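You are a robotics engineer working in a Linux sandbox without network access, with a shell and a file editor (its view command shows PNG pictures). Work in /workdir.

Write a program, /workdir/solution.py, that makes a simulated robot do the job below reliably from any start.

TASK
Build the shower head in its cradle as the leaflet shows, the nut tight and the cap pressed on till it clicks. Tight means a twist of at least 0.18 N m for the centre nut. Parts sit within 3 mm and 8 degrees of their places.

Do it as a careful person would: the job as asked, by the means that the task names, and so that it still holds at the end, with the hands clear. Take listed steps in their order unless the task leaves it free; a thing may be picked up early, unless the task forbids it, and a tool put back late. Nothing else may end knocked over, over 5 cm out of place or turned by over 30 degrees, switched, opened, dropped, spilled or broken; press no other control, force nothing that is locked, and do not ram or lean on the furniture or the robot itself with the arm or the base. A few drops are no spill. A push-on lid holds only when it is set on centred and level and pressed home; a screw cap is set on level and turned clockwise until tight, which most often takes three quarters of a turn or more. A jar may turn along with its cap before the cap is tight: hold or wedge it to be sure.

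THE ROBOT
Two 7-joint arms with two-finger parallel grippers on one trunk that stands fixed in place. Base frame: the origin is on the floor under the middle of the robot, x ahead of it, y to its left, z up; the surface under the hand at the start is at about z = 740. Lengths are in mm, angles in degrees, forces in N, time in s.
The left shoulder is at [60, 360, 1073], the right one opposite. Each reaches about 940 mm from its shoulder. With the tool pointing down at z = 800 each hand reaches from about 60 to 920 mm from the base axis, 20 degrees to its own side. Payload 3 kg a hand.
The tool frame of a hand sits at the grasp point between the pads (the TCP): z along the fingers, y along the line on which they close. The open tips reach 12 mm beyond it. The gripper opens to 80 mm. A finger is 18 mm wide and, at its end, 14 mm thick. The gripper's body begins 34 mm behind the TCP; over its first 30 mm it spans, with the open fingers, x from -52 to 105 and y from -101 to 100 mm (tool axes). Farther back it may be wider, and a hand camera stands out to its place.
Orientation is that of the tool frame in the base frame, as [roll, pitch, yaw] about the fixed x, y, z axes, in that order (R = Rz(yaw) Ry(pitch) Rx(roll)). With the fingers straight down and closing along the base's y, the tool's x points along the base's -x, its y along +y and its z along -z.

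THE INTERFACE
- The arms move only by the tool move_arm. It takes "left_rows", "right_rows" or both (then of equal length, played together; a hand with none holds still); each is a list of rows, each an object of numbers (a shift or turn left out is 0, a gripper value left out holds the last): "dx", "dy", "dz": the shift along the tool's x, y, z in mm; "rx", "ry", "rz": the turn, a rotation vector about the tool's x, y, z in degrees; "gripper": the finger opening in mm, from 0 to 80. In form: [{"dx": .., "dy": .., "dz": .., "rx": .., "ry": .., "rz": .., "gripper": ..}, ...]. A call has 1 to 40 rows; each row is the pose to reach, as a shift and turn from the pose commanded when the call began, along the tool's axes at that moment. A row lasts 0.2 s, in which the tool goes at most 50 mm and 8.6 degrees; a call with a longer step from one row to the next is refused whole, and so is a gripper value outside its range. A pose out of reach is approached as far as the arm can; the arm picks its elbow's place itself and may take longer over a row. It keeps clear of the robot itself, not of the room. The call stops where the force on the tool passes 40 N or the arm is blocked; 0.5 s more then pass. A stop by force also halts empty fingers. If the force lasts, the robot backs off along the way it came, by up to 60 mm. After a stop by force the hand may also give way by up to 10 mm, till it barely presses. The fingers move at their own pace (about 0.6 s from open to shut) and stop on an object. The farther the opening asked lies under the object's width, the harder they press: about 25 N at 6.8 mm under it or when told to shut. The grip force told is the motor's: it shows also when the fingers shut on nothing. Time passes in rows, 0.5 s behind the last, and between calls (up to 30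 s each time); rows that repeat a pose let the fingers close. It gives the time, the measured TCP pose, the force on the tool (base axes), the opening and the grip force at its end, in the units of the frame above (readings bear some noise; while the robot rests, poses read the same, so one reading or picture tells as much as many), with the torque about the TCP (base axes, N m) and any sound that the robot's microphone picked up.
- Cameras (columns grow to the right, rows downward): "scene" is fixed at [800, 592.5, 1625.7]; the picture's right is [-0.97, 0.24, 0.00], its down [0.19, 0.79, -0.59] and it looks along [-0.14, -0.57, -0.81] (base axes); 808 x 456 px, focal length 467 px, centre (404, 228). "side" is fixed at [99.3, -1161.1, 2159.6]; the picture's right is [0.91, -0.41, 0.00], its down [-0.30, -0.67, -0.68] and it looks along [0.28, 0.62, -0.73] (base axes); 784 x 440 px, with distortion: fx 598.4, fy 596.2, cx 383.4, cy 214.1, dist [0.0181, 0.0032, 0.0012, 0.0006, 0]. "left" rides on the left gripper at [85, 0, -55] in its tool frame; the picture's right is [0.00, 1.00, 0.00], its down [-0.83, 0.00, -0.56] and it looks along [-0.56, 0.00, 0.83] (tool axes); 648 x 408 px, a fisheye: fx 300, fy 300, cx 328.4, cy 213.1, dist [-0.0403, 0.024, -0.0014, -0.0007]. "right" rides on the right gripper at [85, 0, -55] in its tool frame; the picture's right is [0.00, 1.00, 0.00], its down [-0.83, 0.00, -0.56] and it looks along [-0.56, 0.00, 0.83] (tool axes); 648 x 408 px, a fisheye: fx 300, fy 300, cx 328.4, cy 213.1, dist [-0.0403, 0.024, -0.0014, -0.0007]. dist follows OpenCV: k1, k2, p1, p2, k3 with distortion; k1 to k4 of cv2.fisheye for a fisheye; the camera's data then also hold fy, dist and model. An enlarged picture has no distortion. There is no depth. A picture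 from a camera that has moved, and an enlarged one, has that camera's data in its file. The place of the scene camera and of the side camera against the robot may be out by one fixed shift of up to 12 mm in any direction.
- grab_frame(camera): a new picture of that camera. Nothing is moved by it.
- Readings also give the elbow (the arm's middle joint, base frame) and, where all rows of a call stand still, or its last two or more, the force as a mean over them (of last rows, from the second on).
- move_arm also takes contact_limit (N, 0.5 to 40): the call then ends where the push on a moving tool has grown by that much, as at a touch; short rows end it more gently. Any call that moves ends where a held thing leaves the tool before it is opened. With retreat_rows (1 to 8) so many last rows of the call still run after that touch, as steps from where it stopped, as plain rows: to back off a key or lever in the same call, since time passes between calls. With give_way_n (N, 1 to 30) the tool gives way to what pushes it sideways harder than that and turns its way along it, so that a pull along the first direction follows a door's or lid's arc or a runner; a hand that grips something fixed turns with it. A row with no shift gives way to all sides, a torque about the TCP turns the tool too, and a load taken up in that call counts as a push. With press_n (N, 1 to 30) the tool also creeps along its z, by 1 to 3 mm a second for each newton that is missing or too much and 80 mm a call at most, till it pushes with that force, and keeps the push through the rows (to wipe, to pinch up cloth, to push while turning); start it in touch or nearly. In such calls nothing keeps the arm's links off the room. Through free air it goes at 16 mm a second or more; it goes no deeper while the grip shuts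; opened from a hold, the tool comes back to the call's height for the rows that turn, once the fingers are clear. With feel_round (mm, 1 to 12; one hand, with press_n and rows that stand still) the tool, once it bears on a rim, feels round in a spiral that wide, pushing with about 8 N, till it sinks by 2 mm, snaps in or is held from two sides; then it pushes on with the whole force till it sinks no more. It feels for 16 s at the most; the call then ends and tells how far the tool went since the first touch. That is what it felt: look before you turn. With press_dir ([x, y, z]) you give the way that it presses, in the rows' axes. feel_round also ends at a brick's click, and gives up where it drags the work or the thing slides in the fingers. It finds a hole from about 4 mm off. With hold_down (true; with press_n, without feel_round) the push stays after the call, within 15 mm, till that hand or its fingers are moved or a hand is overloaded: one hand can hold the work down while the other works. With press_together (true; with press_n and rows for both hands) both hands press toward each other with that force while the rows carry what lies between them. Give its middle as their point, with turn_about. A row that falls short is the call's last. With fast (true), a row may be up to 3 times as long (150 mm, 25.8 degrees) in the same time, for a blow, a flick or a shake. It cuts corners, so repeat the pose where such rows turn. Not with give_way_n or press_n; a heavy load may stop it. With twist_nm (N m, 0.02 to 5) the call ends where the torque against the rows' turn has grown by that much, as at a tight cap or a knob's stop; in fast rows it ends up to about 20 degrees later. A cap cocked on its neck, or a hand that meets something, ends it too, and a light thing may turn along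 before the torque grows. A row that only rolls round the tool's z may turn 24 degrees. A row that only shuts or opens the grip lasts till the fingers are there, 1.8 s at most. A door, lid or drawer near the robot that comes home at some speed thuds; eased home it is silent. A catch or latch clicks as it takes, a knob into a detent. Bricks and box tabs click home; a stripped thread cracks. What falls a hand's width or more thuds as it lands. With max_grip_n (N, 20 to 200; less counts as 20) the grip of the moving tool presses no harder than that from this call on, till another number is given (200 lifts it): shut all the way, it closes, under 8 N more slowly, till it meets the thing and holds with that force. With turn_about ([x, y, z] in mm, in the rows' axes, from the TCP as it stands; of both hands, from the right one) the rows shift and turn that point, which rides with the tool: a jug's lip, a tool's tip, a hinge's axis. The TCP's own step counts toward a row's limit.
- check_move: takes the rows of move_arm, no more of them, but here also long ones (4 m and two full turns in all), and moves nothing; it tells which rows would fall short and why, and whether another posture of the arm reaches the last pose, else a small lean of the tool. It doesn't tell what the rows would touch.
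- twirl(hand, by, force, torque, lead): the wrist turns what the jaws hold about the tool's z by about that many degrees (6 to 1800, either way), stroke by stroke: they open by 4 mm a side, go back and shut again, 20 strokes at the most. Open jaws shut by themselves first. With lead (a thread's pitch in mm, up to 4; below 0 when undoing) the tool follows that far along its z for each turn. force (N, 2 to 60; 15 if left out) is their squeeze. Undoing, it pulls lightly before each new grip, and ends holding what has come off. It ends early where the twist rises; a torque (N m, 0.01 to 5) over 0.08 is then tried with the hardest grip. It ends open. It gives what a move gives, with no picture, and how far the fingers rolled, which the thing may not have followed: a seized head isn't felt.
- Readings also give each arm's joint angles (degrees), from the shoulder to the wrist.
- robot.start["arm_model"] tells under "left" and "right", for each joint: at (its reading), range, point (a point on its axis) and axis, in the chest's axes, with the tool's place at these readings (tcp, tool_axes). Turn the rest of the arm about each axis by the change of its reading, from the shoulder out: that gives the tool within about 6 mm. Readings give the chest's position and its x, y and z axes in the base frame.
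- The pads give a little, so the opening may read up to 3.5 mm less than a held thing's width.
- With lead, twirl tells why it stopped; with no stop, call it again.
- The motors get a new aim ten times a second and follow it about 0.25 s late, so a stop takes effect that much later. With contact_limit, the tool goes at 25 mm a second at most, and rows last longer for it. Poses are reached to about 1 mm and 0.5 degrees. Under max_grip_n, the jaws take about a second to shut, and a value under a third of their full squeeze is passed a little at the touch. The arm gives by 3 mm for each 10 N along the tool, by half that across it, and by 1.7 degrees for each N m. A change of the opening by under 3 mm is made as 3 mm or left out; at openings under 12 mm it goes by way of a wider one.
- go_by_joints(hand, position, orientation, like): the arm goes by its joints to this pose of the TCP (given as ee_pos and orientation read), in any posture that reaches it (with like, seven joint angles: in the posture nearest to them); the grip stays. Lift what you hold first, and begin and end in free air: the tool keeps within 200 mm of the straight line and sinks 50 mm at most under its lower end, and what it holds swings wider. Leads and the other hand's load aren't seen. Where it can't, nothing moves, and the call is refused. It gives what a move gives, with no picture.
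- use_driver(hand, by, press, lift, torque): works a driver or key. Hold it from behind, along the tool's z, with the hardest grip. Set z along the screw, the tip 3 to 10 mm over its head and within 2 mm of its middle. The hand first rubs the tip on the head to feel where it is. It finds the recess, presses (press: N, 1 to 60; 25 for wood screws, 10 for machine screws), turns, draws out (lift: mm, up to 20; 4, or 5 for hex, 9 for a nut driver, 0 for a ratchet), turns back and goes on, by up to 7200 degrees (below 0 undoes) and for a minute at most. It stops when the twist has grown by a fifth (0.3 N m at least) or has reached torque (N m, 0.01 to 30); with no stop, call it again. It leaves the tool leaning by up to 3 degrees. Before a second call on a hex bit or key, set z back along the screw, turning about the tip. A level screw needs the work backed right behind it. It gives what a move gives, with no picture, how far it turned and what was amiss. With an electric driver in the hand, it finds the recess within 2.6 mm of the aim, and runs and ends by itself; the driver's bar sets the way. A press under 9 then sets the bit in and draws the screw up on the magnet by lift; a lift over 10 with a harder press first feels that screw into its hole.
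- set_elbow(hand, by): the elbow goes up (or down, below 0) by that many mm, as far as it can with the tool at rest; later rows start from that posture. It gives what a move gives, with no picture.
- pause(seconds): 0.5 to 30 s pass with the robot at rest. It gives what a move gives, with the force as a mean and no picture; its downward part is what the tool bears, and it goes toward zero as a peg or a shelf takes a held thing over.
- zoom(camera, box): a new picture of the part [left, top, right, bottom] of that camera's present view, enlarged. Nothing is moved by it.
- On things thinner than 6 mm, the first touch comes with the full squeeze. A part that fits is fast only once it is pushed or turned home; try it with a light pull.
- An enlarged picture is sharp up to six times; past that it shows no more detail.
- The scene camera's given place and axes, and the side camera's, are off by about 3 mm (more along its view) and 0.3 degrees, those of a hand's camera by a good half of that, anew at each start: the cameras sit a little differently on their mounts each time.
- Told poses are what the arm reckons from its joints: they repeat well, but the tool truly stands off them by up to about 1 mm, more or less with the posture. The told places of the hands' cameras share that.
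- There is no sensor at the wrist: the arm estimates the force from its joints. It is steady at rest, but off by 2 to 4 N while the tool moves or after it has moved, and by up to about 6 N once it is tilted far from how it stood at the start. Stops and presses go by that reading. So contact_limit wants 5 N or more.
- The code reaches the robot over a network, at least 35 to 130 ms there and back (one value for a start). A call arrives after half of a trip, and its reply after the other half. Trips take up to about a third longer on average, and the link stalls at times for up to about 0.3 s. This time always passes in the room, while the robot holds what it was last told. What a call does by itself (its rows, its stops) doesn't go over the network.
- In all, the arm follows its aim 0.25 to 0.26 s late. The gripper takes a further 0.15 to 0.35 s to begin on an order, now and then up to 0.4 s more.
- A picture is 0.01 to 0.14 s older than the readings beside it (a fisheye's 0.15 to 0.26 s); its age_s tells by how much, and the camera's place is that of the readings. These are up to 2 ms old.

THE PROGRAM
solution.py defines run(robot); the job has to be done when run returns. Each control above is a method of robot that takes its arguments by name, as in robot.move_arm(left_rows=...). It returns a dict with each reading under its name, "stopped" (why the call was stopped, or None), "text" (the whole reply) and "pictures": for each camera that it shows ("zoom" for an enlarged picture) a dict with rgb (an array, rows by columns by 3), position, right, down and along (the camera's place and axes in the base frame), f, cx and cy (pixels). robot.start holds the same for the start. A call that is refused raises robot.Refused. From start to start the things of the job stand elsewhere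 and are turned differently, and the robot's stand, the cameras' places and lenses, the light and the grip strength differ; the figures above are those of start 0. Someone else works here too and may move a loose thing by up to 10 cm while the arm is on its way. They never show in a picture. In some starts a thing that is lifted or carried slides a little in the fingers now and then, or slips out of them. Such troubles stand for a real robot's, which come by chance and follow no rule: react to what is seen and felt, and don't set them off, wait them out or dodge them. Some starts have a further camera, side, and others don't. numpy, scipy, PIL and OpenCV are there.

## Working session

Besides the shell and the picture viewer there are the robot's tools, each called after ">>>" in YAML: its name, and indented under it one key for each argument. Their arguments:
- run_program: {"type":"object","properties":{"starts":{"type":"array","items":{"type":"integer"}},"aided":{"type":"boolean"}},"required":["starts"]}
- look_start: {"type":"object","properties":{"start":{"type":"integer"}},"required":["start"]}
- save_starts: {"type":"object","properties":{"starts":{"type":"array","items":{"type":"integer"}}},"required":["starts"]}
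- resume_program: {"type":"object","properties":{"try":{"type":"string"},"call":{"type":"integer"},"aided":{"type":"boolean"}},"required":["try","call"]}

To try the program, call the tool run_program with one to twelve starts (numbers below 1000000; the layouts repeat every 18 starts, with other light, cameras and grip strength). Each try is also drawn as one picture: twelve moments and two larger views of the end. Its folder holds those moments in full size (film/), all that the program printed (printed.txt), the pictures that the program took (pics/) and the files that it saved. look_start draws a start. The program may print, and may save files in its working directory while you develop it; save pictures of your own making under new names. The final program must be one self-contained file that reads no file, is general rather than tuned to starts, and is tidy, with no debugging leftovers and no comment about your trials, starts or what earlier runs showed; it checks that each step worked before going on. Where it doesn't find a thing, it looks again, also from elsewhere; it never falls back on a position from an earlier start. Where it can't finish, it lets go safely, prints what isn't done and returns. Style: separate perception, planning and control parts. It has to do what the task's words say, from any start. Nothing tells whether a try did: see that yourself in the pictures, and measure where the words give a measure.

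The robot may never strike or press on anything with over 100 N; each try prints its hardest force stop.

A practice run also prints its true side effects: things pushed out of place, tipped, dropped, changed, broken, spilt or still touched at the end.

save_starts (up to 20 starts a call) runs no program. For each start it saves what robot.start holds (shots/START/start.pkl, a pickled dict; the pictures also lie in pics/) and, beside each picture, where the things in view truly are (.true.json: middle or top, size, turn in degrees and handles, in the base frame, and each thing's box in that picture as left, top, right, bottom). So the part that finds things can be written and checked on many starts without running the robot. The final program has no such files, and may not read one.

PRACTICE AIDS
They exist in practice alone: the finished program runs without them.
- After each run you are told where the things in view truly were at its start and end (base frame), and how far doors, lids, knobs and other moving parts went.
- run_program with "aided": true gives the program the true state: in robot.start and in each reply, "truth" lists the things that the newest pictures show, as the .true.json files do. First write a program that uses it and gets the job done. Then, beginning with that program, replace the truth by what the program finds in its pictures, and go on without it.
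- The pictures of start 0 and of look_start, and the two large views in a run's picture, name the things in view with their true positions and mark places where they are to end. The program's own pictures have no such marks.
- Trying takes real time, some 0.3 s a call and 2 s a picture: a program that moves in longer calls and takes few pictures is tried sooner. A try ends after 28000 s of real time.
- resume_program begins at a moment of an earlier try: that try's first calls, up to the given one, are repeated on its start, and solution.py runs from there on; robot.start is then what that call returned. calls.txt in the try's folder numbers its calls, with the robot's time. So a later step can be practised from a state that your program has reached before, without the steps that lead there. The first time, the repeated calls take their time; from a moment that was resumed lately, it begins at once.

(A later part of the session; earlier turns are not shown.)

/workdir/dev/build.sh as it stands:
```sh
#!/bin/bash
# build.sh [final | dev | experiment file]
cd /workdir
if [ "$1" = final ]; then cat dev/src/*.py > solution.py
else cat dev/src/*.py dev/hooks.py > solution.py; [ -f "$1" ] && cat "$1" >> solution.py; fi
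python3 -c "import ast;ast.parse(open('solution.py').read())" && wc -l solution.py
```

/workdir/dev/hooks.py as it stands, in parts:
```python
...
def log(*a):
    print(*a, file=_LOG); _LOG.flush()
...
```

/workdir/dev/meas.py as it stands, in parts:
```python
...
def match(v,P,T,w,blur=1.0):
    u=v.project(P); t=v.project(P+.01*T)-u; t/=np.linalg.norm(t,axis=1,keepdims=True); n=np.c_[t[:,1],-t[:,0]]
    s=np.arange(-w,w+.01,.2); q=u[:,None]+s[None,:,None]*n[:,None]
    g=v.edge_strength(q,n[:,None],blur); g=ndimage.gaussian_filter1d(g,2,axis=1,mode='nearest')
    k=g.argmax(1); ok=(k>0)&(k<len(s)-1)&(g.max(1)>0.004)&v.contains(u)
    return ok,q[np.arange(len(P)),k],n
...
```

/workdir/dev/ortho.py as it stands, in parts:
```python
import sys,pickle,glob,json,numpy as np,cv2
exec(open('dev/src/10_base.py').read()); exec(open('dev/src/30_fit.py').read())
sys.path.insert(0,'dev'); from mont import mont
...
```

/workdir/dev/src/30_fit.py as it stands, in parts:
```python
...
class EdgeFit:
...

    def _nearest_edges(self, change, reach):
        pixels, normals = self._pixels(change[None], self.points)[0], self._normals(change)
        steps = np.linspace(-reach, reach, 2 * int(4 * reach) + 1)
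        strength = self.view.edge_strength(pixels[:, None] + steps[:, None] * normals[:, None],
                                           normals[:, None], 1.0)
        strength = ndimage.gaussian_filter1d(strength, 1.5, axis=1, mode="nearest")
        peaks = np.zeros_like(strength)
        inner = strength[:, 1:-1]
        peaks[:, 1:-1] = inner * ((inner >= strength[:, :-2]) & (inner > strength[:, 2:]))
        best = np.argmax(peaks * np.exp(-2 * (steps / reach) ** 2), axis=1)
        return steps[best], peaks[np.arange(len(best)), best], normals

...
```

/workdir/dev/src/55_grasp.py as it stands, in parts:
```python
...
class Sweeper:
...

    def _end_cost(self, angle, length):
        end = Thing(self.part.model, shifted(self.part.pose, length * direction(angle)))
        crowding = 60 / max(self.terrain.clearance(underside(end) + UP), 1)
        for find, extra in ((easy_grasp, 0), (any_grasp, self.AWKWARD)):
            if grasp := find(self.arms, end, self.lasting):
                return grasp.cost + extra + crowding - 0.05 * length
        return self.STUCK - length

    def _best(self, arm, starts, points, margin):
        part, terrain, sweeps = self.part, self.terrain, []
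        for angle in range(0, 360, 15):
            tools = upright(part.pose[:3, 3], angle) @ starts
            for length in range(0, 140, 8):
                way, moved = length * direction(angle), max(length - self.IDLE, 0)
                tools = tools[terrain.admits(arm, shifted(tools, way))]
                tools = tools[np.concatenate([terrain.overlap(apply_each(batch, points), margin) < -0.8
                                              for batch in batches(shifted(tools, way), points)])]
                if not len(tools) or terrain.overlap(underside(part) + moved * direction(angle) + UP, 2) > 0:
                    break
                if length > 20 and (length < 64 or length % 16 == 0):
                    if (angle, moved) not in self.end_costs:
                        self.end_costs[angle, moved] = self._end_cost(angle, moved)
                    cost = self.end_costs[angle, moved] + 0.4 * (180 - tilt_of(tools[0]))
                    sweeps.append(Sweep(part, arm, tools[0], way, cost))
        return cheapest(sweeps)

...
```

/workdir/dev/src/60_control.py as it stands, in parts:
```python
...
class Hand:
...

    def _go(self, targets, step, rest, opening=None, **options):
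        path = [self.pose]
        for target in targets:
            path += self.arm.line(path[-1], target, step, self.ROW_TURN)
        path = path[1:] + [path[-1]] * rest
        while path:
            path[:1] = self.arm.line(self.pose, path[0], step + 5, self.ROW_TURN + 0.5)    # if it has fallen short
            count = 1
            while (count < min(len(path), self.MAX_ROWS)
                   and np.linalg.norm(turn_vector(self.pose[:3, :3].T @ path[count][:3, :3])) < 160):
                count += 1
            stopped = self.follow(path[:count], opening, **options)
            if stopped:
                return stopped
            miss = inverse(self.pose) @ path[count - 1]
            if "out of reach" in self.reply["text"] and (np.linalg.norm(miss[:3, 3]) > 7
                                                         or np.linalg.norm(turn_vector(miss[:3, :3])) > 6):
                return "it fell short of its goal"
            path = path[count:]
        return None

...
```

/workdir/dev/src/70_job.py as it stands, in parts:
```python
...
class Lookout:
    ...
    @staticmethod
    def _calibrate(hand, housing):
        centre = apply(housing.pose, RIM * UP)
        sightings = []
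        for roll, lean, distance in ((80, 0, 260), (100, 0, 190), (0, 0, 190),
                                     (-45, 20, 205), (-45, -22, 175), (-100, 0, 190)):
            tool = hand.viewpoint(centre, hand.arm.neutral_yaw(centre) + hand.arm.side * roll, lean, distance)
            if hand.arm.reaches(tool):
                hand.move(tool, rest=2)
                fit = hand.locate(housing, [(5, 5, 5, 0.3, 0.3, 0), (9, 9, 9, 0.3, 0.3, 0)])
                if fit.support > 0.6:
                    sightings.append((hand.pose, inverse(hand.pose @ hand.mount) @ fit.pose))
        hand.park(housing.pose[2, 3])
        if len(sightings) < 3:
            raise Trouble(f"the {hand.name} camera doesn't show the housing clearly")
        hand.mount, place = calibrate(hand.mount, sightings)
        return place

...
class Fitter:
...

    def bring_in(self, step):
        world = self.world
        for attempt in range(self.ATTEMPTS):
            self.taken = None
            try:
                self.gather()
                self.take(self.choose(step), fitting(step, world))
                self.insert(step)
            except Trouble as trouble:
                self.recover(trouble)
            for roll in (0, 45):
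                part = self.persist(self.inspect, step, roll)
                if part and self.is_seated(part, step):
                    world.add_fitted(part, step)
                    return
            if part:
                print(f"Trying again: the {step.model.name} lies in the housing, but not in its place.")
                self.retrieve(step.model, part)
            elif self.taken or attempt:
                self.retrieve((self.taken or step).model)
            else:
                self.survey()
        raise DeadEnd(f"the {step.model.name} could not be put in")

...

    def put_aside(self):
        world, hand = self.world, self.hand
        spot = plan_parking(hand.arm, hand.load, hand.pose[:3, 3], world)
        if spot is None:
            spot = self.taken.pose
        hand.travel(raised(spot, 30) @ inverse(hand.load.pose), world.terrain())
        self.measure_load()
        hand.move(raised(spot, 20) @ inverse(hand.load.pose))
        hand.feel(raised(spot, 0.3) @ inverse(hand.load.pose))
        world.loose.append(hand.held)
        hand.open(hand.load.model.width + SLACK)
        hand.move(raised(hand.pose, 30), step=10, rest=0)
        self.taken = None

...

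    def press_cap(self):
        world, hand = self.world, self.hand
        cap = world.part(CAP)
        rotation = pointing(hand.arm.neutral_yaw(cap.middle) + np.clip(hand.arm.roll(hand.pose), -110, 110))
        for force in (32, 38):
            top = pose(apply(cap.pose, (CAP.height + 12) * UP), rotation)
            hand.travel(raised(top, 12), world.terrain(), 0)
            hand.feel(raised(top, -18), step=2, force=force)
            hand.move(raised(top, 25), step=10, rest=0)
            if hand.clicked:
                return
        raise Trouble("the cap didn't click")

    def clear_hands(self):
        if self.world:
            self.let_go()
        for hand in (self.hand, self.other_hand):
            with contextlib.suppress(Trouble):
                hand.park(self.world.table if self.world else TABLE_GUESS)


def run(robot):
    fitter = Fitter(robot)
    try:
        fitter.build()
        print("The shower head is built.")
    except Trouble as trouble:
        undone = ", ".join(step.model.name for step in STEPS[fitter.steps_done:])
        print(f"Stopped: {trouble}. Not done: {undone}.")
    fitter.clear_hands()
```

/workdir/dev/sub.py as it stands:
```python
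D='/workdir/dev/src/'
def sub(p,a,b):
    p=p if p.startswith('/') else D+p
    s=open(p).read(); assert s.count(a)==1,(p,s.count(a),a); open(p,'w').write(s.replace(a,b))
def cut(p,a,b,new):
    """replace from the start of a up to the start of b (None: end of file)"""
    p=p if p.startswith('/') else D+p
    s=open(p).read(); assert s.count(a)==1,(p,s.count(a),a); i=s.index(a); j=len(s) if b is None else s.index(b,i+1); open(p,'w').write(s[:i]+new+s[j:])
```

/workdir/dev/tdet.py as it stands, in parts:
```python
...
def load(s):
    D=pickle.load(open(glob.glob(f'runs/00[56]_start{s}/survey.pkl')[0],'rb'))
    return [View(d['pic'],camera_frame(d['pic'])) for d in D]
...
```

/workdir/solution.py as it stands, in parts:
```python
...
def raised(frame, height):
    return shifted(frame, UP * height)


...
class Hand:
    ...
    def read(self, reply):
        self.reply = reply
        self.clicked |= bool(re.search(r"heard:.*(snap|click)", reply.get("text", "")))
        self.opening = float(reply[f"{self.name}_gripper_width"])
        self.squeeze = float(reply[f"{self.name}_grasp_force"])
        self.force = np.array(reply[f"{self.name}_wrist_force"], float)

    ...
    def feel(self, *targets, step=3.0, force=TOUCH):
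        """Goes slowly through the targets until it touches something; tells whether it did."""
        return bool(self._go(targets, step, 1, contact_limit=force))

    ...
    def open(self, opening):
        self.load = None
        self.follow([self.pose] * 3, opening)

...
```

View /workdir/view/leaf.png

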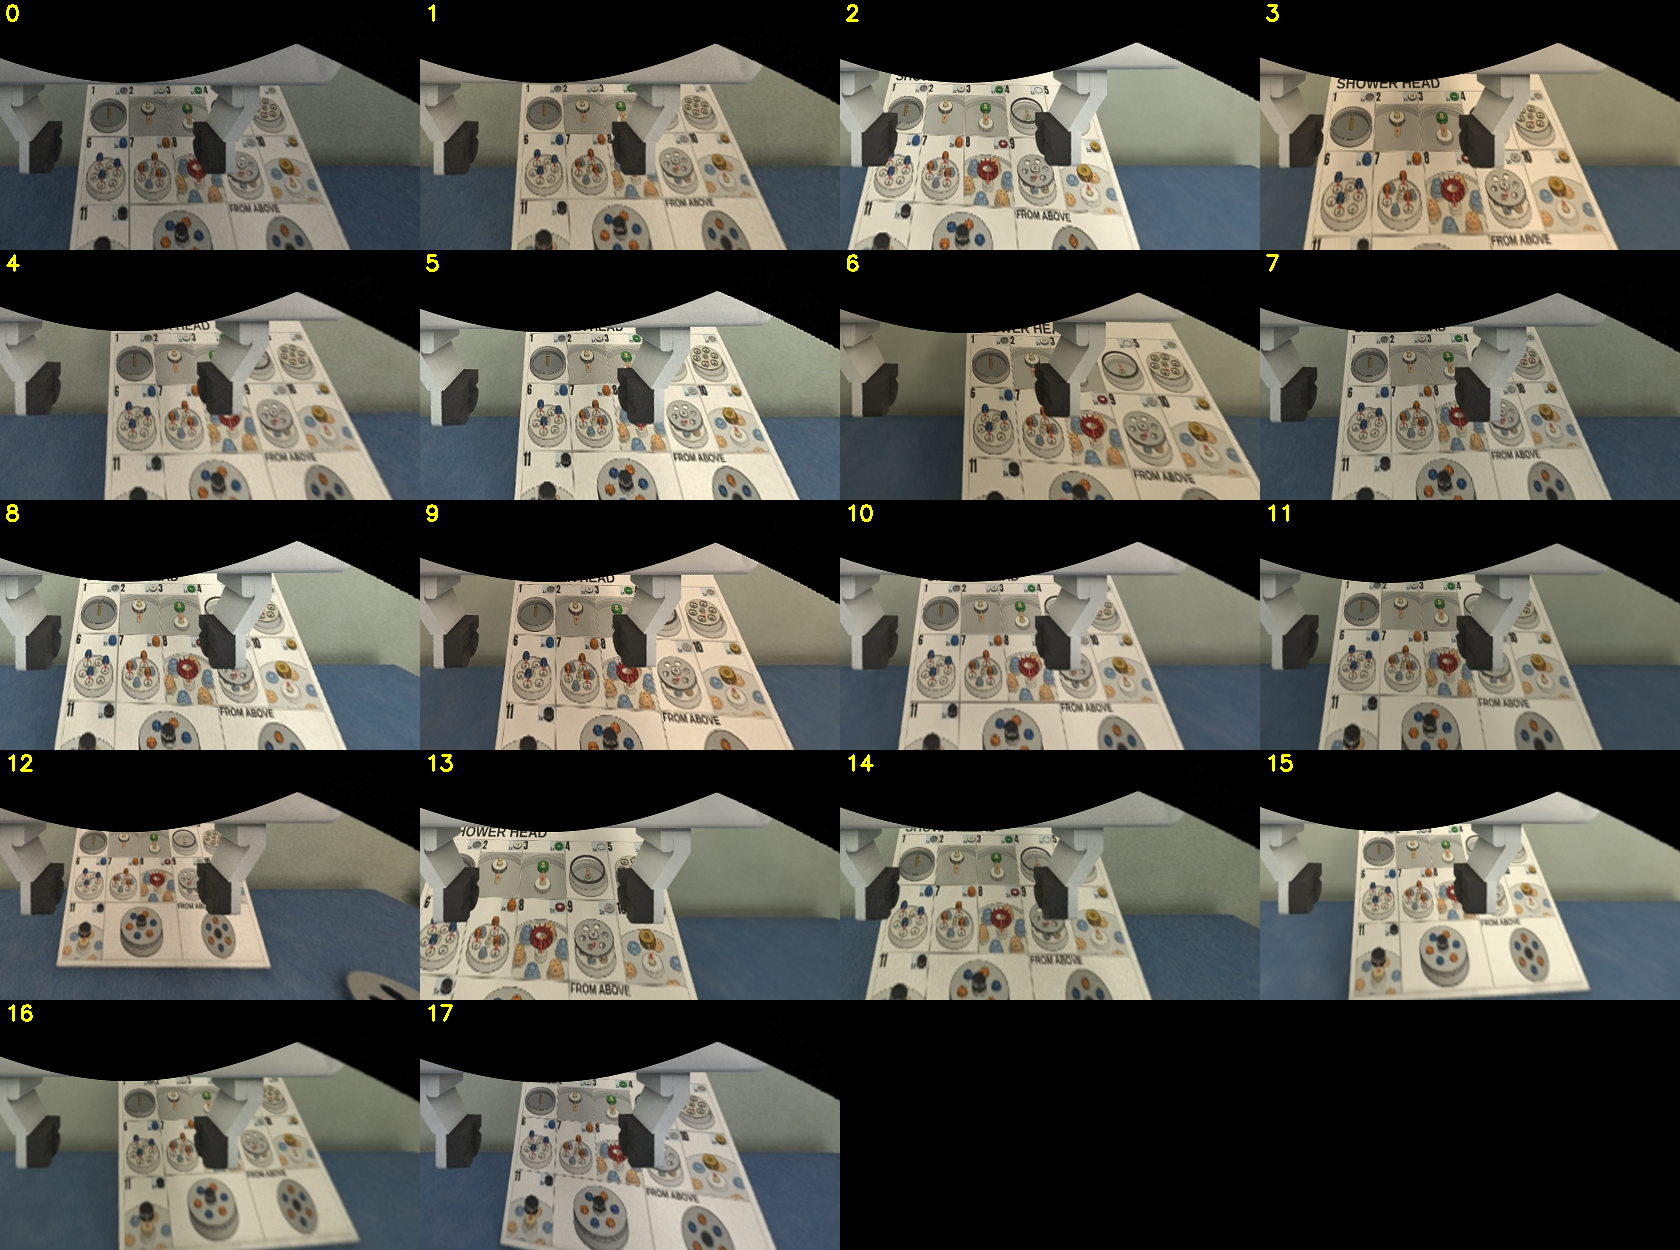

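```bash
cd /workdir; PYTHONPATH=dev python3 - <<'E'
from sub import *
sub('70_job.py','''    def press_cap(self):
        world, hand''','''    def press_cap(self):
        """Presses the cap with the shut fingers, ever harder until it has clicked."""
        world, hand''')
sub('70_job.py','for force in (32, 38):','for force in (22, 29, 35):')
sub('70_job.py','hand.feel(raised(top, -18), step=2, force=force)','hand.feel(raised(top, -18), step=1.3, force=force)')
sub('70_job.py','''        print(f"Stopped: {trouble}. Not done: {undone}.")
    fitter.clear_hands()
''','''        print(f"Stopped: {trouble}. Not done: {undone}.")
    finally:
        fitter.clear_hands()
''')
E
dev/build.sh final; awk 'length>120{print FNR": "length}' solution.py; python3 -m pyflakes solution.py 2>&1 | head -3; python3 - <<'E'
import ast,re,collections
src=open('/workdir/solution.py').read(); t=ast.parse(src)
words=collections.Counter(re.findall(r'[A-Za-z_]\w*',src))
names=set()
for n in ast.walk(t):
    if isinstance(n,(ast.FunctionDef,ast.ClassDef)): names.add(n.name)
    if isinstance(n,ast.Name) and isinstance(n.ctx,ast.Store): names.add(n.id)
    if isinstance(n,ast.Attribute) and isinstance(n.ctx,ast.Store): names.add(n.attr)
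    if isinstance(n,ast.alias): names.add((n.asname or n.name))
print('once:',[n for n in names if words[n]<2])
loads={n.attr for n in ast.walk(t) if isinstance(n,ast.Attribute) and isinstance(n.ctx,ast.Load)}
print('attrs never read:',{n.attr for n in ast.walk(t) if isinstance(n,ast.Attribute) and isinstance(n.ctx,ast.Store)}-loads)
for f in ast.walk(t):
    if isinstance(f,ast.FunctionDef):
        st={n.id for n in ast.walk(f) if isinstance(n,ast.Name) and isinstance(n.ctx,ast.Store)}|{a.arg for a in f.args.args}
        ld={n.id for n in ast.walk(f) if isinstance(n,ast.Name) and isinstance(n.ctx,ast.Load)}
        if st-ld-{'_','self'}: print(f.name,st-ld-{'_','self'})
        if not ast.get_docstring(f) and f.end_lineno-f.lineno>9: print('  nodoc',f.name,f.end_lineno-f.lineno)
E
grep -n "#" solution.py | grep -v "^[0-9]*:# -" | cut -c1-170
```

```text
2168 solution.py
python3.13: No module named pyflakes
once: ['__post_init__']
attrs never read: set()
  nodoc project 10
  nodoc solve 11
  nodoc _nearest_edges 10
  nodoc __init__ 12
  nodoc _best 16
  nodoc __init__ 10
  nodoc _go 19
  nodoc _calibrate 15
  nodoc build 10
  nodoc bring_in 22
  nodoc put_aside 12
24:AREA_CORNER, AREA_SIZE = np.array([220, -720]), np.array([940, 1440])    # what the maps cover
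116:POD_CIRCLE = 46.0       # radius on which the six sockets and holes lie
117:FLOOR, LEDGE, RIM, SHOULDER, POST_TOP = 49.0, 61.0, 75.0, 94.8, 106.0   # heights in the housing
118:CARRIER_PLATE = 3.8     # thickness of the carrier under its sockets
119:TABLE_GUESS = 740.0     # until the cameras have measured it
120:REST_HEIGHT = 10        # the wooden rests
129:    profile: list                               # outline of the solid
130:    edges: list                                 # circles that show as edges
131:    walls: list = field(default_factory=list)   # (radius, low, high) silhouettes
132:    sixfold: list = field(default_factory=list)  # circles round each socket or hole
133:    sockets: tuple = None                       # six raised rings
134:    grip: tuple = None                          # gripped wall's radius, finger tips' height
135:    grip_low: float = 1.2                       # lowest height that leaning tips may have
136:    by_wall: bool = False                       # a ring that is pinched by its wall
137:    reversible: bool = False                    # the same either way up
138:    hull: list = None                           # outline round blades that one sees through
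252:    seat: float             # height of the part's place
253:    guide: float            # height from which it has to be centred
254:    drop: float = 0.0       # how far over its place the fingers may let it go
255:    proud: float = 0.0      # how far over its place it rests until it is screwed or pressed on
256:    socket: float = None    # bearing of its socket on the carrier
411:    support: float      # share of the visible outline that lies on edges of the picture
412:    count: int          # number of visible outline points
421:    FAINT = 0.004       # weakest contrast that counts as an edge
546:# Log brightness, redness and blueness against the table top: mean and spread.
597:    SIDE = 684      # how far to either side parts are looked for
610:        self.tint = np.median(colours, axis=0)      # of the table top
616:        clear = (view.contains(pixels) & (local[..., 1] < 0.22 * local[..., 2])     # short of the fingers
617:                 & (np.hypot(local[..., 0], local[..., 1]) < 1.5 * local[..., 2]))  # within the lens
856:    FOLD, STRETCH = 235.0, 710.0    # usable distances from shoulder to wrist
859:    ROLL_RANGE = 150.0              # usable roll of the last joint to either side of its middle
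860:    STROKE = 128.0                  # the part of it that is used for screwing
931:    box_points((-24, 24), (-102, 102), (-75, -34), 7),      # palm
933:    box_points((-52, -24), (-18, 18), (-82, -42), 7),       # cable box
934:    box_points((74, 116), (-17, 17), (-86, -46), 7),        # camera
935:    box_points((30, 74), (-6, 6), (-96, -70), 7),           # camera strut
936:    box_points((-55, 55), (-80, 80), (-250, -110), 20)])    # wrist
1007:        self.missed = []        # things that a close look didn't find where they seemed to be
1008:        self.tried = []         # grasps that were made, well or not
1078:    local: np.ndarray   # the tool's pose in the part's frame
1079:    width: float        # of what lies between the fingers
1083:    plan: object = None  # what is then done with the part
1096:    yaw: float          # turn of the part against its seat
1097:    drop: float         # height over the seat at which the fingers let go
1106:    tool: np.ndarray    # the tool's pose at the start
1107:    way: np.ndarray     # its shift from there
1113:    yaw: float          # the way the fingers point
1125:RIGHTING_LEAN = -52                 # of the fingers as they set a tipped part down
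1126:SLACK, LEAST_SLACK = 10.0, 6.0      # how much wider than a part the fingers open
1173:        offsets += [(7, 0, 0), (-7, 0, 0)]      # off the middle, away from the housing's wall
1220:        if step.model is NUT and abs(load.pose[2, 2]) < 0.999:      # the wrist has to turn it
1274:    IDLE = 8            # the way before the part is met
1275:    AWKWARD, STUCK = 100, 300      # costs of ending where it is hard, or still not possible, to grasp
1440:        self.offset = np.zeros(3)   # makes the readings of both arms agree
1441:        self.load = None            # the held part, with its pose in the tool's frame
1442:        self.clicked = False        # whether something has snapped in since the last grip
1443:        self.least_push = np.inf    # the upward force from which it counts as bearing down
1467:    # pictures
1516:    # motion
1542:            path[:1] = self.arm.line(self.pose, path[0], step + 5, self.ROW_TURN + 0.5)    # if it has fallen short
1634:    VIEWPOINTS = [(520, 420, -18), (690, 420, -18), (780, 400, 0),      # x, y to the hand's side, lean
1704:        self.taken = None       # the part that was picked up and not put back, as it lay
1748:    # getting a part into its place
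1929:        if step.model.sixfold:      # the held disc hides the rest
2042:    # the nut and the cap
2133:            hand.open(FACE.width + 4)     # any wider, and the fingers may jam against the pods
```

```bash
cd /workdir; PYTHONPATH=dev python3 - <<'E'
from sub import *
sub('30_fit.py','''    def _nearest_edges(self, change, reach):
''','''    def _nearest_edges(self, change, reach):
        """For each outline point: how far off the nearest edge lies, its strength, and the normal."""
''')
sub('55_grasp.py','''    def _best(self, arm, starts, points, margin):
''','''    def _best(self, arm, starts, points, margin):
        """The cheapest sweep, in any direction, along which these points of the hand touch nothing else."""
''')
sub('55_grasp.py','''    def _end_cost(self, angle, length):
''','''    def _end_cost(self, angle, length):
        """How hard the part is to grasp once it has been moved so."""
''')
sub('60_control.py','''    def _go(self, targets, step, rest, opening=None, **options):
''','''    def _go(self, targets, step, rest, opening=None, **options):
        """Goes through the targets in as few calls as it can; gives the reason if it was stopped."""
''')
sub('70_job.py','''    def _calibrate(hand, housing):
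''','''    def _calibrate(hand, housing):
        """Looks at the housing from several sides; gives its pose as this hand sees it."""
''')
sub('70_job.py','''    def bring_in(self, step):
''','''    def bring_in(self, step):
        """Fetches and fits the step's part, until a look into the housing shows it in its place."""
''')
sub('70_job.py','''    def put_aside(self):
''','''    def put_aside(self):
        """Sets the held part down on a bare spot of the table."""
''')
E
dev/build.sh final; for f in runs/0{19,2[0-7],34,37}*/log.txt; do grep -B1 "TROUBLE in \(insert\|take\|put_aside\|gather\|sweep\).*slipped" $f | paste - - | sed 's/^#[0-9]* t=\([0-9.]*\) \([LR]\).*-> \(\[[^]]*\]\).*TROUBLE in/\1 \2 \3/' | sed "s|^|$(dirname $f | cut -c6-) |" | cut -c1-150; done | grep -v "^.*--" | head -40
```

```text
2175 solution.py
019_start1 292.5 R [621.1, -124.6, 837.5] insert: the rain pod slipped out of the right hand
019_start15 110.9 R [682.1, -518.2, 803.2] put_aside: the spray face slipped out of the right hand
020_start1 290.4 L [455.1, 390.0, 788.8] insert: the seal slipped out of the left hand
020_start15 !! TROUBLE in rake: the seal slipped out of the right hand	!! TROUBLE in gather: the seal slipped out of the right hand
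020_start15 741.0 R [651.4, -360.9, 797.4] insert: the mist pod slipped out of the right hand
021_start11 195.2 L [524.1, 169.4, 840.1] insert: the seal slipped out of the left hand
023_start13 401.6 L [756.4, 231.9, 797.4] insert: the pod carrier slipped out of the left hand
023_start13 !! TROUBLE in insert: the mist pod slipped out of the right hand	
023_start15 407.8 R [753.7, -537.3, 802.1] put_aside: the spray face slipped out of the right hand
023_start15 !! TROUBLE in insert: the centre nut slipped out of the left hand	
027_start115 !! TROUBLE in lower_onto: the pod carrier slipped out of the left hand	!! TROUBLE in insert: the pod carrier slipped out of the left hand
037_start311 451.6 R [482.5, 9.8, 809.7] insert: the mist pod slipped out of the right hand
037_start311 !! TROUBLE in insert: the mist pod slipped out of the left hand	
```

```bash
cd /workdir; cp -r dev/src dev/old/src_038; cp solution.py dev/old/solution_038.py; grep -c "DEV ONLY\|pickle\|open(" solution.py; grep -n "open(" solution.py | cut -c1-100; python3 -c "
import random
random.seed(5); o=[(8+i)%18 for i in range(18)]
print([18*random.randrange(100,55000)+k for k in o])"
```

```text
7
1613:    def open(self, opening):
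1966:        hand.open(step.model.width + SLACK)
1994:        hand.open(hand.load.model.width + SLACK)
2006:                hand.open(min(hand.opening + 8, 80))
2081:            hand.open(NUT.width + SLACK)
2121:        hand.open(NUT.width + SLACK)
2140:            hand.open(FACE.width + 4)     # any wider, and the fingers may jam against the pods
[736604, 303129, 876844, 424739, 939846, 816295, 874616, 770973, 627064, 36017, 551070, 917155, 295580, 767361, 62968, 186827, 135348, 440377]
```

>>> run_program:
  starts: [736604,303129,876844,424739,939846,816295]

```text
start 736604: the program ran to its end; ended at 916 s after 520 calls; force stops 0; side effects: none; picture: runs/038_start736604/film.png
truly, at the start (base frame, mm): white strainer middle [572.0, -40.0, 744.0], turned -88.0 degrees; flow limiter middle [468.0, -25.0, 744.0], turned -134.0 degrees; rubber seal middle [585.0, 295.0, 753.0], turned -90.0 degrees; pod carrier middle [765.0, 295.0, 757.0], turned -90.0 degrees; rain pod middle [575.0, -184.0, 750.0], turned 117.0 degrees; mist pod middle [473.0, 118.0, 750.0], turned -8.0 degrees; rain pod middle [635.0, -274.0, 750.0], turned -92.0 degrees; mist pod middle [417.0, 83.0, 750.0], turned 50.0 degrees; rain pod middle [630.0, -203.0, 750.0], turned -13.0 degrees; mist pod middle [720.0, -222.0, 750.0], turned 14.0 degrees; pulse turbine middle [839.0, -265.0, 745.0], turned -147.0 degrees; spray face middle [701.0, -79.0, 755.0], turned -90.0 degrees; centre nut middle [621.0, 432.0, 746.0], turned -142.0 degrees; trim cap middle [595.0, 549.0, 748.0], turned -133.0 degrees; shower housing middle [650.0, 100.0, 796.0], turned -90.0 degrees
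truly, at the end (base frame, mm): white strainer middle [650.0, 99.0, 793.0], turned -83.0 degrees; flow limiter middle [649.0, 99.0, 802.0], turned -136.0 degrees; rubber seal middle [650.0, 99.0, 804.0], turned -66.0 degrees; pod carrier middle [649.0, 99.0, 814.0], turned -91.0 degrees; rain pod middle [604.0, 99.0, 821.0], turned 135.0 degrees; mist pod middle [627.0, 139.0, 821.0], turned -15.0 degrees; rain pod middle [673.0, 138.0, 821.0], turned -63.0 degrees; mist pod middle [626.0, 59.0, 821.0], turned 68.0 degrees; rain pod middle [671.0, 59.0, 821.0], turned 5.0 degrees; mist pod middle [695.0, 98.0, 821.0], turned 42.0 degrees; pulse turbine middle [650.0, 99.0, 816.0], turned -141.0 degrees; spray face middle [650.0, 99.0, 825.0], turned -91.0 degrees; centre nut middle [650.0, 99.0, 841.0], turned -59.0 degrees; trim cap middle [650.0, 99.0, 843.0], turned -177.0 degrees
The shower head is built.

start 303129: the program ran to its end; ended at 1126 s after 627 calls; force stops 0; side effects: none; picture: runs/038_start303129/film.png
truly, at the start (base frame, mm): white strainer middle [646.0, 80.0, 744.0], turned -114.0 degrees; flow limiter middle [532.0, -429.0, 744.0], turned -172.0 degrees; rubber seal middle [585.0, 145.0, 753.0], turned -90.0 degrees; pod carrier middle [774.0, 188.0, 757.0], turned 82.0 degrees; rain pod middle [487.0, -20.0, 750.0], turned -126.0 degrees; mist pod middle [740.0, -406.0, 750.0], turned 54.0 degrees; rain pod middle [411.0, -129.0, 750.0], turned 154.0 degrees; mist pod middle [564.0, -214.0, 750.0], turned -147.0 degrees; rain pod middle [522.0, -356.0, 750.0], turned 115.0 degrees; mist pod middle [515.0, -292.0, 750.0], turned -121.0 degrees; pulse turbine middle [642.0, -197.0, 745.0], turned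 -46.0 degrees; spray face middle [774.0, -270.0, 759.0], turned -94.0 degrees; centre nut middle [627.0, 256.0, 746.0], turned 58.0 degrees; trim cap middle [501.0, 260.0, 748.0], turned 96.0 degrees; shower housing middle [650.0, -50.0, 796.0], turned -90.0 degrees
truly, at the end (base frame, mm): flow limiter middle [649.0, -50.0, 802.0], turned -136.0 degrees; rubber seal middle [649.0, -50.0, 804.0], turned -76.0 degrees; pod carrier middle [649.0, -51.0, 814.0], turned 89.0 degrees; rain pod middle [671.0, -92.0, 821.0], turned 176.0 degrees; mist pod middle [695.0, -52.0, 821.0], turned 78.0 degrees; rain pod middle [603.0, -50.0, 821.0], turned -152.0 degrees; mist pod middle [625.0, -90.0, 821.0], turned -139.0 degrees; rain pod middle [673.0, -12.0, 821.0], turned 142.0 degrees; mist pod middle [627.0, -11.0, 821.0], turned -108.0 degrees; pulse turbine middle [649.0, -51.0, 816.0], turned -82.0 degrees; spray face middle [650.0, -50.0, 825.0], turned -92.0 degrees; centre nut middle [650.0, -50.0, 841.0], turned 146.0 degrees; trim cap middle [650.0, -50.0, 843.0], turned 76.0 degrees
Trying again: the rain pod slipped out of the right hand.
The shower head is built.

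start 876844: the program ran to its end; ended at 1187 s after 641 calls; force stops 0; side effects: none; picture: runs/038_start876844/film.png
truly, at the start (base frame, mm): white strainer middle [641.0, 101.0, 744.0], turned -19.0 degrees; flow limiter middle [867.0, -31.0, 744.0], turned -170.0 degrees; rubber seal middle [585.0, 95.0, 753.0], turned -90.0 degrees; pod carrier middle [754.0, 147.0, 756.0], turned 92.0 degrees; rain pod middle [730.0, -469.0, 750.0], turned 142.0 degrees; mist pod middle [807.0, -459.0, 750.0], turned -131.0 degrees; rain pod middle [377.0, -339.0, 750.0], turned 171.0 degrees; mist pod middle [336.0, -258.0, 750.0], turned -60.0 degrees; rain pod middle [490.0, -15.0, 750.0], turned -88.0 degrees; mist pod middle [893.0, -469.0, 750.0], turned 14.0 degrees; pulse turbine middle [923.0, -332.0, 745.0], turned -107.0 degrees; spray face middle [782.0, -331.0, 757.0], turned -97.0 degrees; centre nut middle [639.0, 318.0, 746.0], turned -43.0 degrees; trim cap middle [607.0, 239.0, 748.0], turned 121.0 degrees; shower housing middle [650.0, -100.0, 796.0], turned -90.0 degrees
truly, at the end (base frame, mm): white strainer middle [649.0, -101.0, 793.0], turned -32.0 degrees; flow limiter middle [649.0, -101.0, 802.0], turned -171.0 degrees; rubber seal middle [650.0, -101.0, 804.0], turned -72.0 degrees; pod carrier middle [650.0, -102.0, 814.0], turned 89.0 degrees; rain pod middle [673.0, -63.0, 821.0], turned 177.0 degrees; mist pod middle [695.0, -103.0, 821.0], turned -101.0 degrees; rain pod middle [604.0, -101.0, 821.0], turned -174.0 degrees; mist pod middle [627.0, -62.0, 821.0], turned -31.0 degrees; rain pod middle [671.0, -142.0, 821.0], turned -122.0 degrees; mist pod middle [625.0, -141.0, 821.0], turned 56.0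 degrees; pulse turbine middle [649.0, -101.0, 816.0], turned -67.0 degrees; spray face middle [650.0, -101.0, 825.0], turned -91.0 degrees; centre nut middle [650.0, -101.0, 841.0], turned 37.0 degrees; trim cap middle [650.0, -101.0, 844.0], turned 97.0 degrees
Trying again: the fingers didn't close on the seal.
The shower head is built.

start 424739: the program ran to its end; ended at 927 s after 527 calls; force stops 0; side effects: none; picture: runs/038_start424739/film.png
truly, at the start (base frame, mm): white strainer middle [409.0, -50.0, 744.0], turned -7.0 degrees; flow limiter middle [517.0, -145.0, 744.0], turned -53.0 degrees; rubber seal middle [585.0, 198.0, 753.0], turned -91.0 degrees; pod carrier middle [765.0, 195.0, 757.0], turned -90.0 degrees; rain pod middle [588.0, -304.0, 750.0], turned -17.0 degrees; mist pod middle [513.0, -89.0, 750.0], turned 123.0 degrees; rain pod middle [358.0, -365.0, 750.0], turned -128.0 degrees; mist pod middle [478.0, -319.0, 750.0], turned -176.0 degrees; rain pod middle [613.0, -210.0, 750.0], turned 112.0 degrees; mist pod middle [507.0, -405.0, 750.0], turned -70.0 degrees; pulse turbine middle [694.0, -360.0, 745.0], turned -175.0 degrees; spray face middle [759.0, -272.0, 757.0], turned 28.0 degrees; centre nut middle [597.0, 335.0, 746.0], turned -5.0 degrees; trim cap middle [844.0, 317.0, 748.0], turned -60.0 degrees; shower housing middle [650.0, 0.0, 796.0], turned -90.0 degrees
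truly, at the end (base frame, mm): white strainer middle [649.0, -1.0, 793.0], turned -18.0 degrees; flow limiter middle [649.0, 0.0, 802.0], turned -51.0 degrees; rubber seal middle [648.0, 0.0, 804.0], turned -86.0 degrees; pod carrier middle [649.0, -1.0, 814.0], turned -94.0 degrees; rain pod middle [674.0, 36.0, 821.0], turned 10.0 degrees; mist pod middle [623.0, -40.0, 821.0], turned 122.0 degrees; rain pod middle [603.0, 1.0, 821.0], turned -69.0 degrees; mist pod middle [628.0, 40.0, 821.0], turned -141.0 degrees; rain pod middle [669.0, -43.0, 821.0], turned 122.0 degrees; mist pod middle [694.0, -4.0, 821.0], turned -32.0 degrees; pulse turbine middle [649.0, -1.0, 816.0], turned -160.0 degrees; spray face middle [649.0, -1.0, 825.0], turned 27.0 degrees; centre nut middle [649.0, 0.0, 841.0], turned 78.0 degrees; trim cap middle [649.0, 0.0, 843.0], turned -88.0 degrees
The shower head is built.

start 939846: the program ran to its end; ended at 1003 s after 541 calls; force stops 0; side effects: none; picture: runs/038_start939846/film.png
truly, at the start (base frame, mm): white strainer middle [567.0, 55.0, 744.0], turned -84.0 degrees; flow limiter middle [634.0, 43.0, 744.0], turned 117.0 degrees; rubber seal middle [685.0, 195.0, 753.0], turned -90.0 degrees; pod carrier middle [865.0, 195.0, 757.0], turned -90.0 degrees; rain pod middle [880.0, -48.0, 750.0], turned 8.0 degrees; mist pod middle [578.0, -408.0, 750.0], turned 105.0 degrees; rain pod middle [662.0, -157.0, 750.0], turned 143.0 degrees; mist pod middle [725.0, -401.0, 750.0], turned -136.0 degrees; rain pod middle [633.0, -100.0, 750.0], turned 177.0 degrees; mist pod middle [482.0, -63.0, 750.0], turned 156.0 degrees; pulse turbine middle [746.0, -262.0, 745.0], turned -97.0 degrees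; spray face middle [912.0, -304.0, 755.0], turned 20.0 degrees; centre nut middle [838.0, 430.0, 746.0], turned -2.0 degrees; trim cap middle [569.0, 394.0, 748.0], turned 126.0 degrees; shower housing middle [750.0, 0.0, 796.0], turned -90.0 degrees
truly, at the end (base frame, mm): white strainer middle [749.0, 0.0, 793.0], turned -81.0 degrees; flow limiter middle [750.0, 0.0, 802.0], turned -131.0 degrees; rubber seal middle [750.0, 0.0, 804.0], turned -171.0 degrees; pod carrier middle [749.0, 0.0, 814.0], turned -93.0 degrees; rain pod middle [770.0, -41.0, 821.0], turned -55.0 degrees; mist pod middle [795.0, -2.0, 821.0], turned 122.0 degrees; rain pod middle [775.0, 38.0, 821.0], turned 152.0 degrees; mist pod middle [728.0, 40.0, 821.0], turned -114.0 degrees; rain pod middle [704.0, 2.0, 821.0], turned 168.0 degrees; mist pod middle [725.0, -39.0, 821.0], turned 143.0 degrees; pulse turbine middle [749.0, 0.0, 816.0], turned -94.0 degrees; spray face middle [750.0, 1.0, 825.0], turned 88.0 degrees; centre nut middle [750.0, 0.0, 841.0], turned 81.0 degrees; trim cap middle [750.0, 0.0, 843.0], turned 95.0 degrees
The shower head is built.

start 816295: the program ran to its end; ended at 981 s after 553 calls; force stops 0; side effects: none; picture: runs/038_start816295/film.png
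truly, at the start (base frame, mm): white strainer middle [782.0, 20.0, 744.0], turned -132.0 degrees; flow limiter middle [497.0, 93.0, 744.0], turned -111.0 degrees; rubber seal middle [585.0, 245.0, 753.0], turned -90.0 degrees; pod carrier middle [765.0, 245.0, 757.0], turned -90.0 degrees; rain pod middle [517.0, -18.0, 750.0], turned -93.0 degrees; mist pod middle [821.0, -63.0, 750.0], turned 99.0 degrees; rain pod middle [643.0, -162.0, 750.0], turned -35.0 degrees; mist pod middle [802.0, 97.0, 750.0], turned 95.0 degrees; rain pod middle [588.0, -217.0, 750.0], turned 161.0 degrees; mist pod middle [387.0, -6.0, 750.0], turned 118.0 degrees; pulse turbine middle [505.0, -252.0, 745.0], turned 41.0 degrees; spray face middle [858.0, -305.0, 750.0], turned 91.0 degrees; centre nut middle [531.0, 406.0, 746.0], turned -20.0 degrees; trim cap middle [650.0, 376.0, 748.0], turned 46.0 degrees; shower housing middle [650.0, 50.0, 796.0], turned -90.0 degrees
truly, at the end (base frame, mm): white strainer middle [649.0, 49.0, 793.0], turned 178.0 degrees; flow limiter middle [649.0, 49.0, 802.0], turned -124.0 degrees; rubber seal middle [650.0, 48.0, 804.0], turned -118.0 degrees; pod carrier middle [650.0, 49.0, 814.0], turned -91.0 degrees; rain pod middle [672.0, 9.0, 821.0], turned -84.0 degrees; mist pod middle [626.0, 10.0, 821.0], turned 136.0 degrees; rain pod middle [603.0, 50.0, 821.0], turned -23.0 degrees; mist pod middle [627.0, 89.0, 821.0], turned 52.0 degrees; rain pod middle [673.0, 88.0, 821.0], turned -180.0 degrees; mist pod middle [695.0, 48.0, 821.0], turned 111.0 degrees; pulse turbine middle [650.0, 50.0, 816.0], turned 41.0 degrees; spray face middle [650.0, 49.0, 825.0], turned 89.0 degrees; centre nut middle [650.0, 49.0, 841.0], turned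 62.0 degrees; trim cap middle [650.0, 49.0, 843.0], turned 15.0 degrees
The shower head is built.
```

```bash
cd /workdir; cat > dev/yawline.py <<'E'
import sys,re,numpy as np
for d in sys.argv[1:]:
    cur={}; out=[]; pods={}
    def snap(tag):
        if 'pod carrier' in cur and cur['pod carrier'][0][2]>810:
            h=cur['shower housing']; c=cur['pod carrier']; f=cur.get('spray face')
            w=lambda a:(a+90+30)%60-30
            out.append('%s h%+d c%+d%s'%(tag,w(h[1]),w(c[1]),' f%+d'%w(f[1]) if f and f[0][2]>820 else ''))
    for l in open(d+'/log.txt'):
        m=re.match(r'\s+TRUE #\d+ (.*) \[(.*)\] yaw (\S+)',l)
        if m:
            p=np.array(eval(m[2])); 
            if m[1].endswith(' pod'):
                if p[2]>819 and p[2]<823: h=cur['shower housing'][0]; pods[round(np.degrees(np.arctan2(*(p-h)[1::-1]))/60)%6]=p
            elif m[3]!='None': cur[m[1]]=(p,float(m[3]))
        m=re.match(r'>> (bring_in rain pod60|bring_in spray face|bring_in centre nut|tighten_nut|turn_back|press_cap)',l)
        if m: snap(m[1].split()[-1][:5])
    snap('end'); h=cur['shower housing']
    err=lambda yaw:max(np.linalg.norm(p[:2]-h[0][:2]-46*np.array([np.cos(a:=np.radians(60*k+yaw)),np.sin(a)])) for k,p in pods.items()) if pods else 0
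    print(d[5:],' | '.join(out),' maxerr housing %.1f world %.1f'%(err(h[1]+90),err(0)))
E
python3 dev/yawline.py runs/034_start30[0-46-8] runs/037*; python3 - <<'E'
import json,glob
d=json.load(open(glob.glob('/workdir/shots/18/pics/*scene.true.json')[0])); print(str(d)[:900])
E
```

```text
034_start300 pod60 h+0 c+0 | face h+0 c-1 | nut h+0 c-1 f-1 | tight h+0 c+0 f-1 | turn_ h-1 c-2 f-2 | press h-1 c-2 f-2 | end h-1 c-2 f-2  maxerr housing 2.4 world 3.2
034_start301 pod60 h+0 c+0 | face h+0 c+0 | nut h+0 c+0 f+0 | tight h-1 c+0 f-1 | turn_ h-2 c-2 f-2 | press h-2 c-2 f-2 | end h-2 c-2 f-2  maxerr housing 1.4 world 3.0
034_start302 pod60 h+0 c+0 | face h+0 c+0 | nut h+0 c+0 f+0 | tight h-2 c-2 f-2 | turn_ h-3 c-3 f-3 | press h-3 c-3 f-3 | end h-3 c-3 f-3  maxerr housing 1.1 world 3.5
034_start303 pod60 h+0 c+0 | face h+0 c+0 | nut h+0 c+0 f+0 | tight h-2 c-2 f-2 | turn_ h-2 c-2 f-3 | press h-2 c-2 f-3 | end h-2 c-2 f-3  maxerr housing 1.4 world 3.0
034_start304 pod60 h+0 c+0 | face h+0 c+0 | nut h+0 c+0 f+0 | tight h-2 c-2 f-2 | turn_ h-3 c-3 f-3 | press h-3 c-3 f-3 | end h-3 c-3 f-3  maxerr housing 1.1 world 3.2
034_start306 pod60 h+0 c+0 | face h+0 c+1 | nut h+0 c+1 f+1 | tight h-1 c-1 f+0 | turn_ h-3 c-2 f-2 | press h-3 c-2 f-2 | end h-3 c-2 f-2  maxerr housing 2.1 world 1.4
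034_start307 pod60 h+0 c+1 | face h+0 c+0 | nut h+0 c+0 f+0 | tight h-1 c-1 f-1 | turn_ h-1 c-2 f-1 | press h-1 c-2 f-1 | end h-1 c-2 f-1  maxerr housing 2.3 world 3.1
034_start308 pod60 h+0 c+0 | face h+0 c+0 | nut h+0 c+0 f+0 | tight h+0 c+0 f-1 | turn_ h-3 c-3 f-3 | press h-3 c-3 f-3 | end h-3 c-3 f-3  maxerr housing 1.6 world 3.5
037_start305 pod60 h+0 c+0 | face h+0 c+0 | nut h+0 c+0 f+1 | tight h-2 c-1 f-1 | turn_ h-3 c-3 f-2 | press h-3 c-3 f-2 | end h-3 c-3 f-2  maxerr housing 1.4 world 2.7
037_start309 pod60 h+0 c+0 | face h+0 c+0 | nut h+0 c+0 f+0 | tight h+0 c+0 f+0 | turn_ h+0 c+1 f+0 | press h+0 c+1 f+0 | end h+0 c+1 f+1  maxerr housing 2.3 world 2.3
037_start310 pod60 h+0 c+0 | face h+0 c+0 | nut h+0 c+0 f+0 | tight h-1 c-1 f+0 | turn_ h-2 c-2 f-2 | press h-2 c-2 f-2 | end h-2 c-2 f-2  maxerr housing 1.4 world 2.3
037_start311 pod60 h+0 c+0 | face h+0 c+0 | nut h+0 c+0 f+0 | tight h-2 c-2 f-2 | turn_ h-3 c-3 f-3 | press h-3 c-3 f-3 | end h-3 c-3 f-3  maxerr housing 1.3 world 3.7
037_start312 pod60 h+0 c+0 | face h+0 c+0 | nut h+0 c+0 f+0 | tight h-1 c-1 f-1 | turn_ h-2 c-2 f-2 | press h-2 c-2 f-2 | end h-2 c-2 f-2  maxerr housing 1.2 world 2.3
037_start313 pod60 h+0 c+0 | face h+0 c+0 | nut h+0 c+0 f+0 | tight h+0 c-1 f-1 | turn_ h-2 c-2 f-2 | press h-2 c-2 f-2 | end h-2 c-2 f-2  maxerr housing 2.1 world 2.9
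{'time_s': 0.0, 'things': [{'name': 'white strainer', 'centre': [442.0, -160.0, 744.0], 'size': [34.0, 34.0, 9.0], 'yaw': -35.0, 'tilt': 0, 'foot_top_z': [740.0, 749.0], 'box': [526, 274, 547, 290]}, {'name': 'flow limiter', 'centre': [535.0, -279.0, 744.0], 'size': [25.0, 25.0, 9.0], 'yaw': 124.0, 'tilt': 0, 'foot_top_z': [740.0, 749.0], 'box': [522, 225, 535, 236]}, {'name': 'rubber seal', 'centre': [585.0, 195.0, 753.0], 'size': [146.0, 146.0, 6.0], 'yaw': -90.0, 'tilt': 0, 'foot_top_z': [750.0, 756.0], 'box': [282, 316, 379, 390]}, {'name': 'pod carrier', 'centre': [769.0, 183.0, 757.0], 'size': [147.0, 147.0, 15.0], 'yaw': 177.0, 'tilt': 0, 'foot_top_z': [750.0, 765.0], 'box': [216, 264, 305, 324]}, {'name': 'rain pod', 'centre': [633.0, -140.0, 750.0], 'size': [28.0, 28.0, 20.0], 'yaw': -41.0, 'tilt': 0, 'foot_top_z': [740.0, 760.0], 'box': [437, 232, 452, 248]}, {'name': 'mist pod
```

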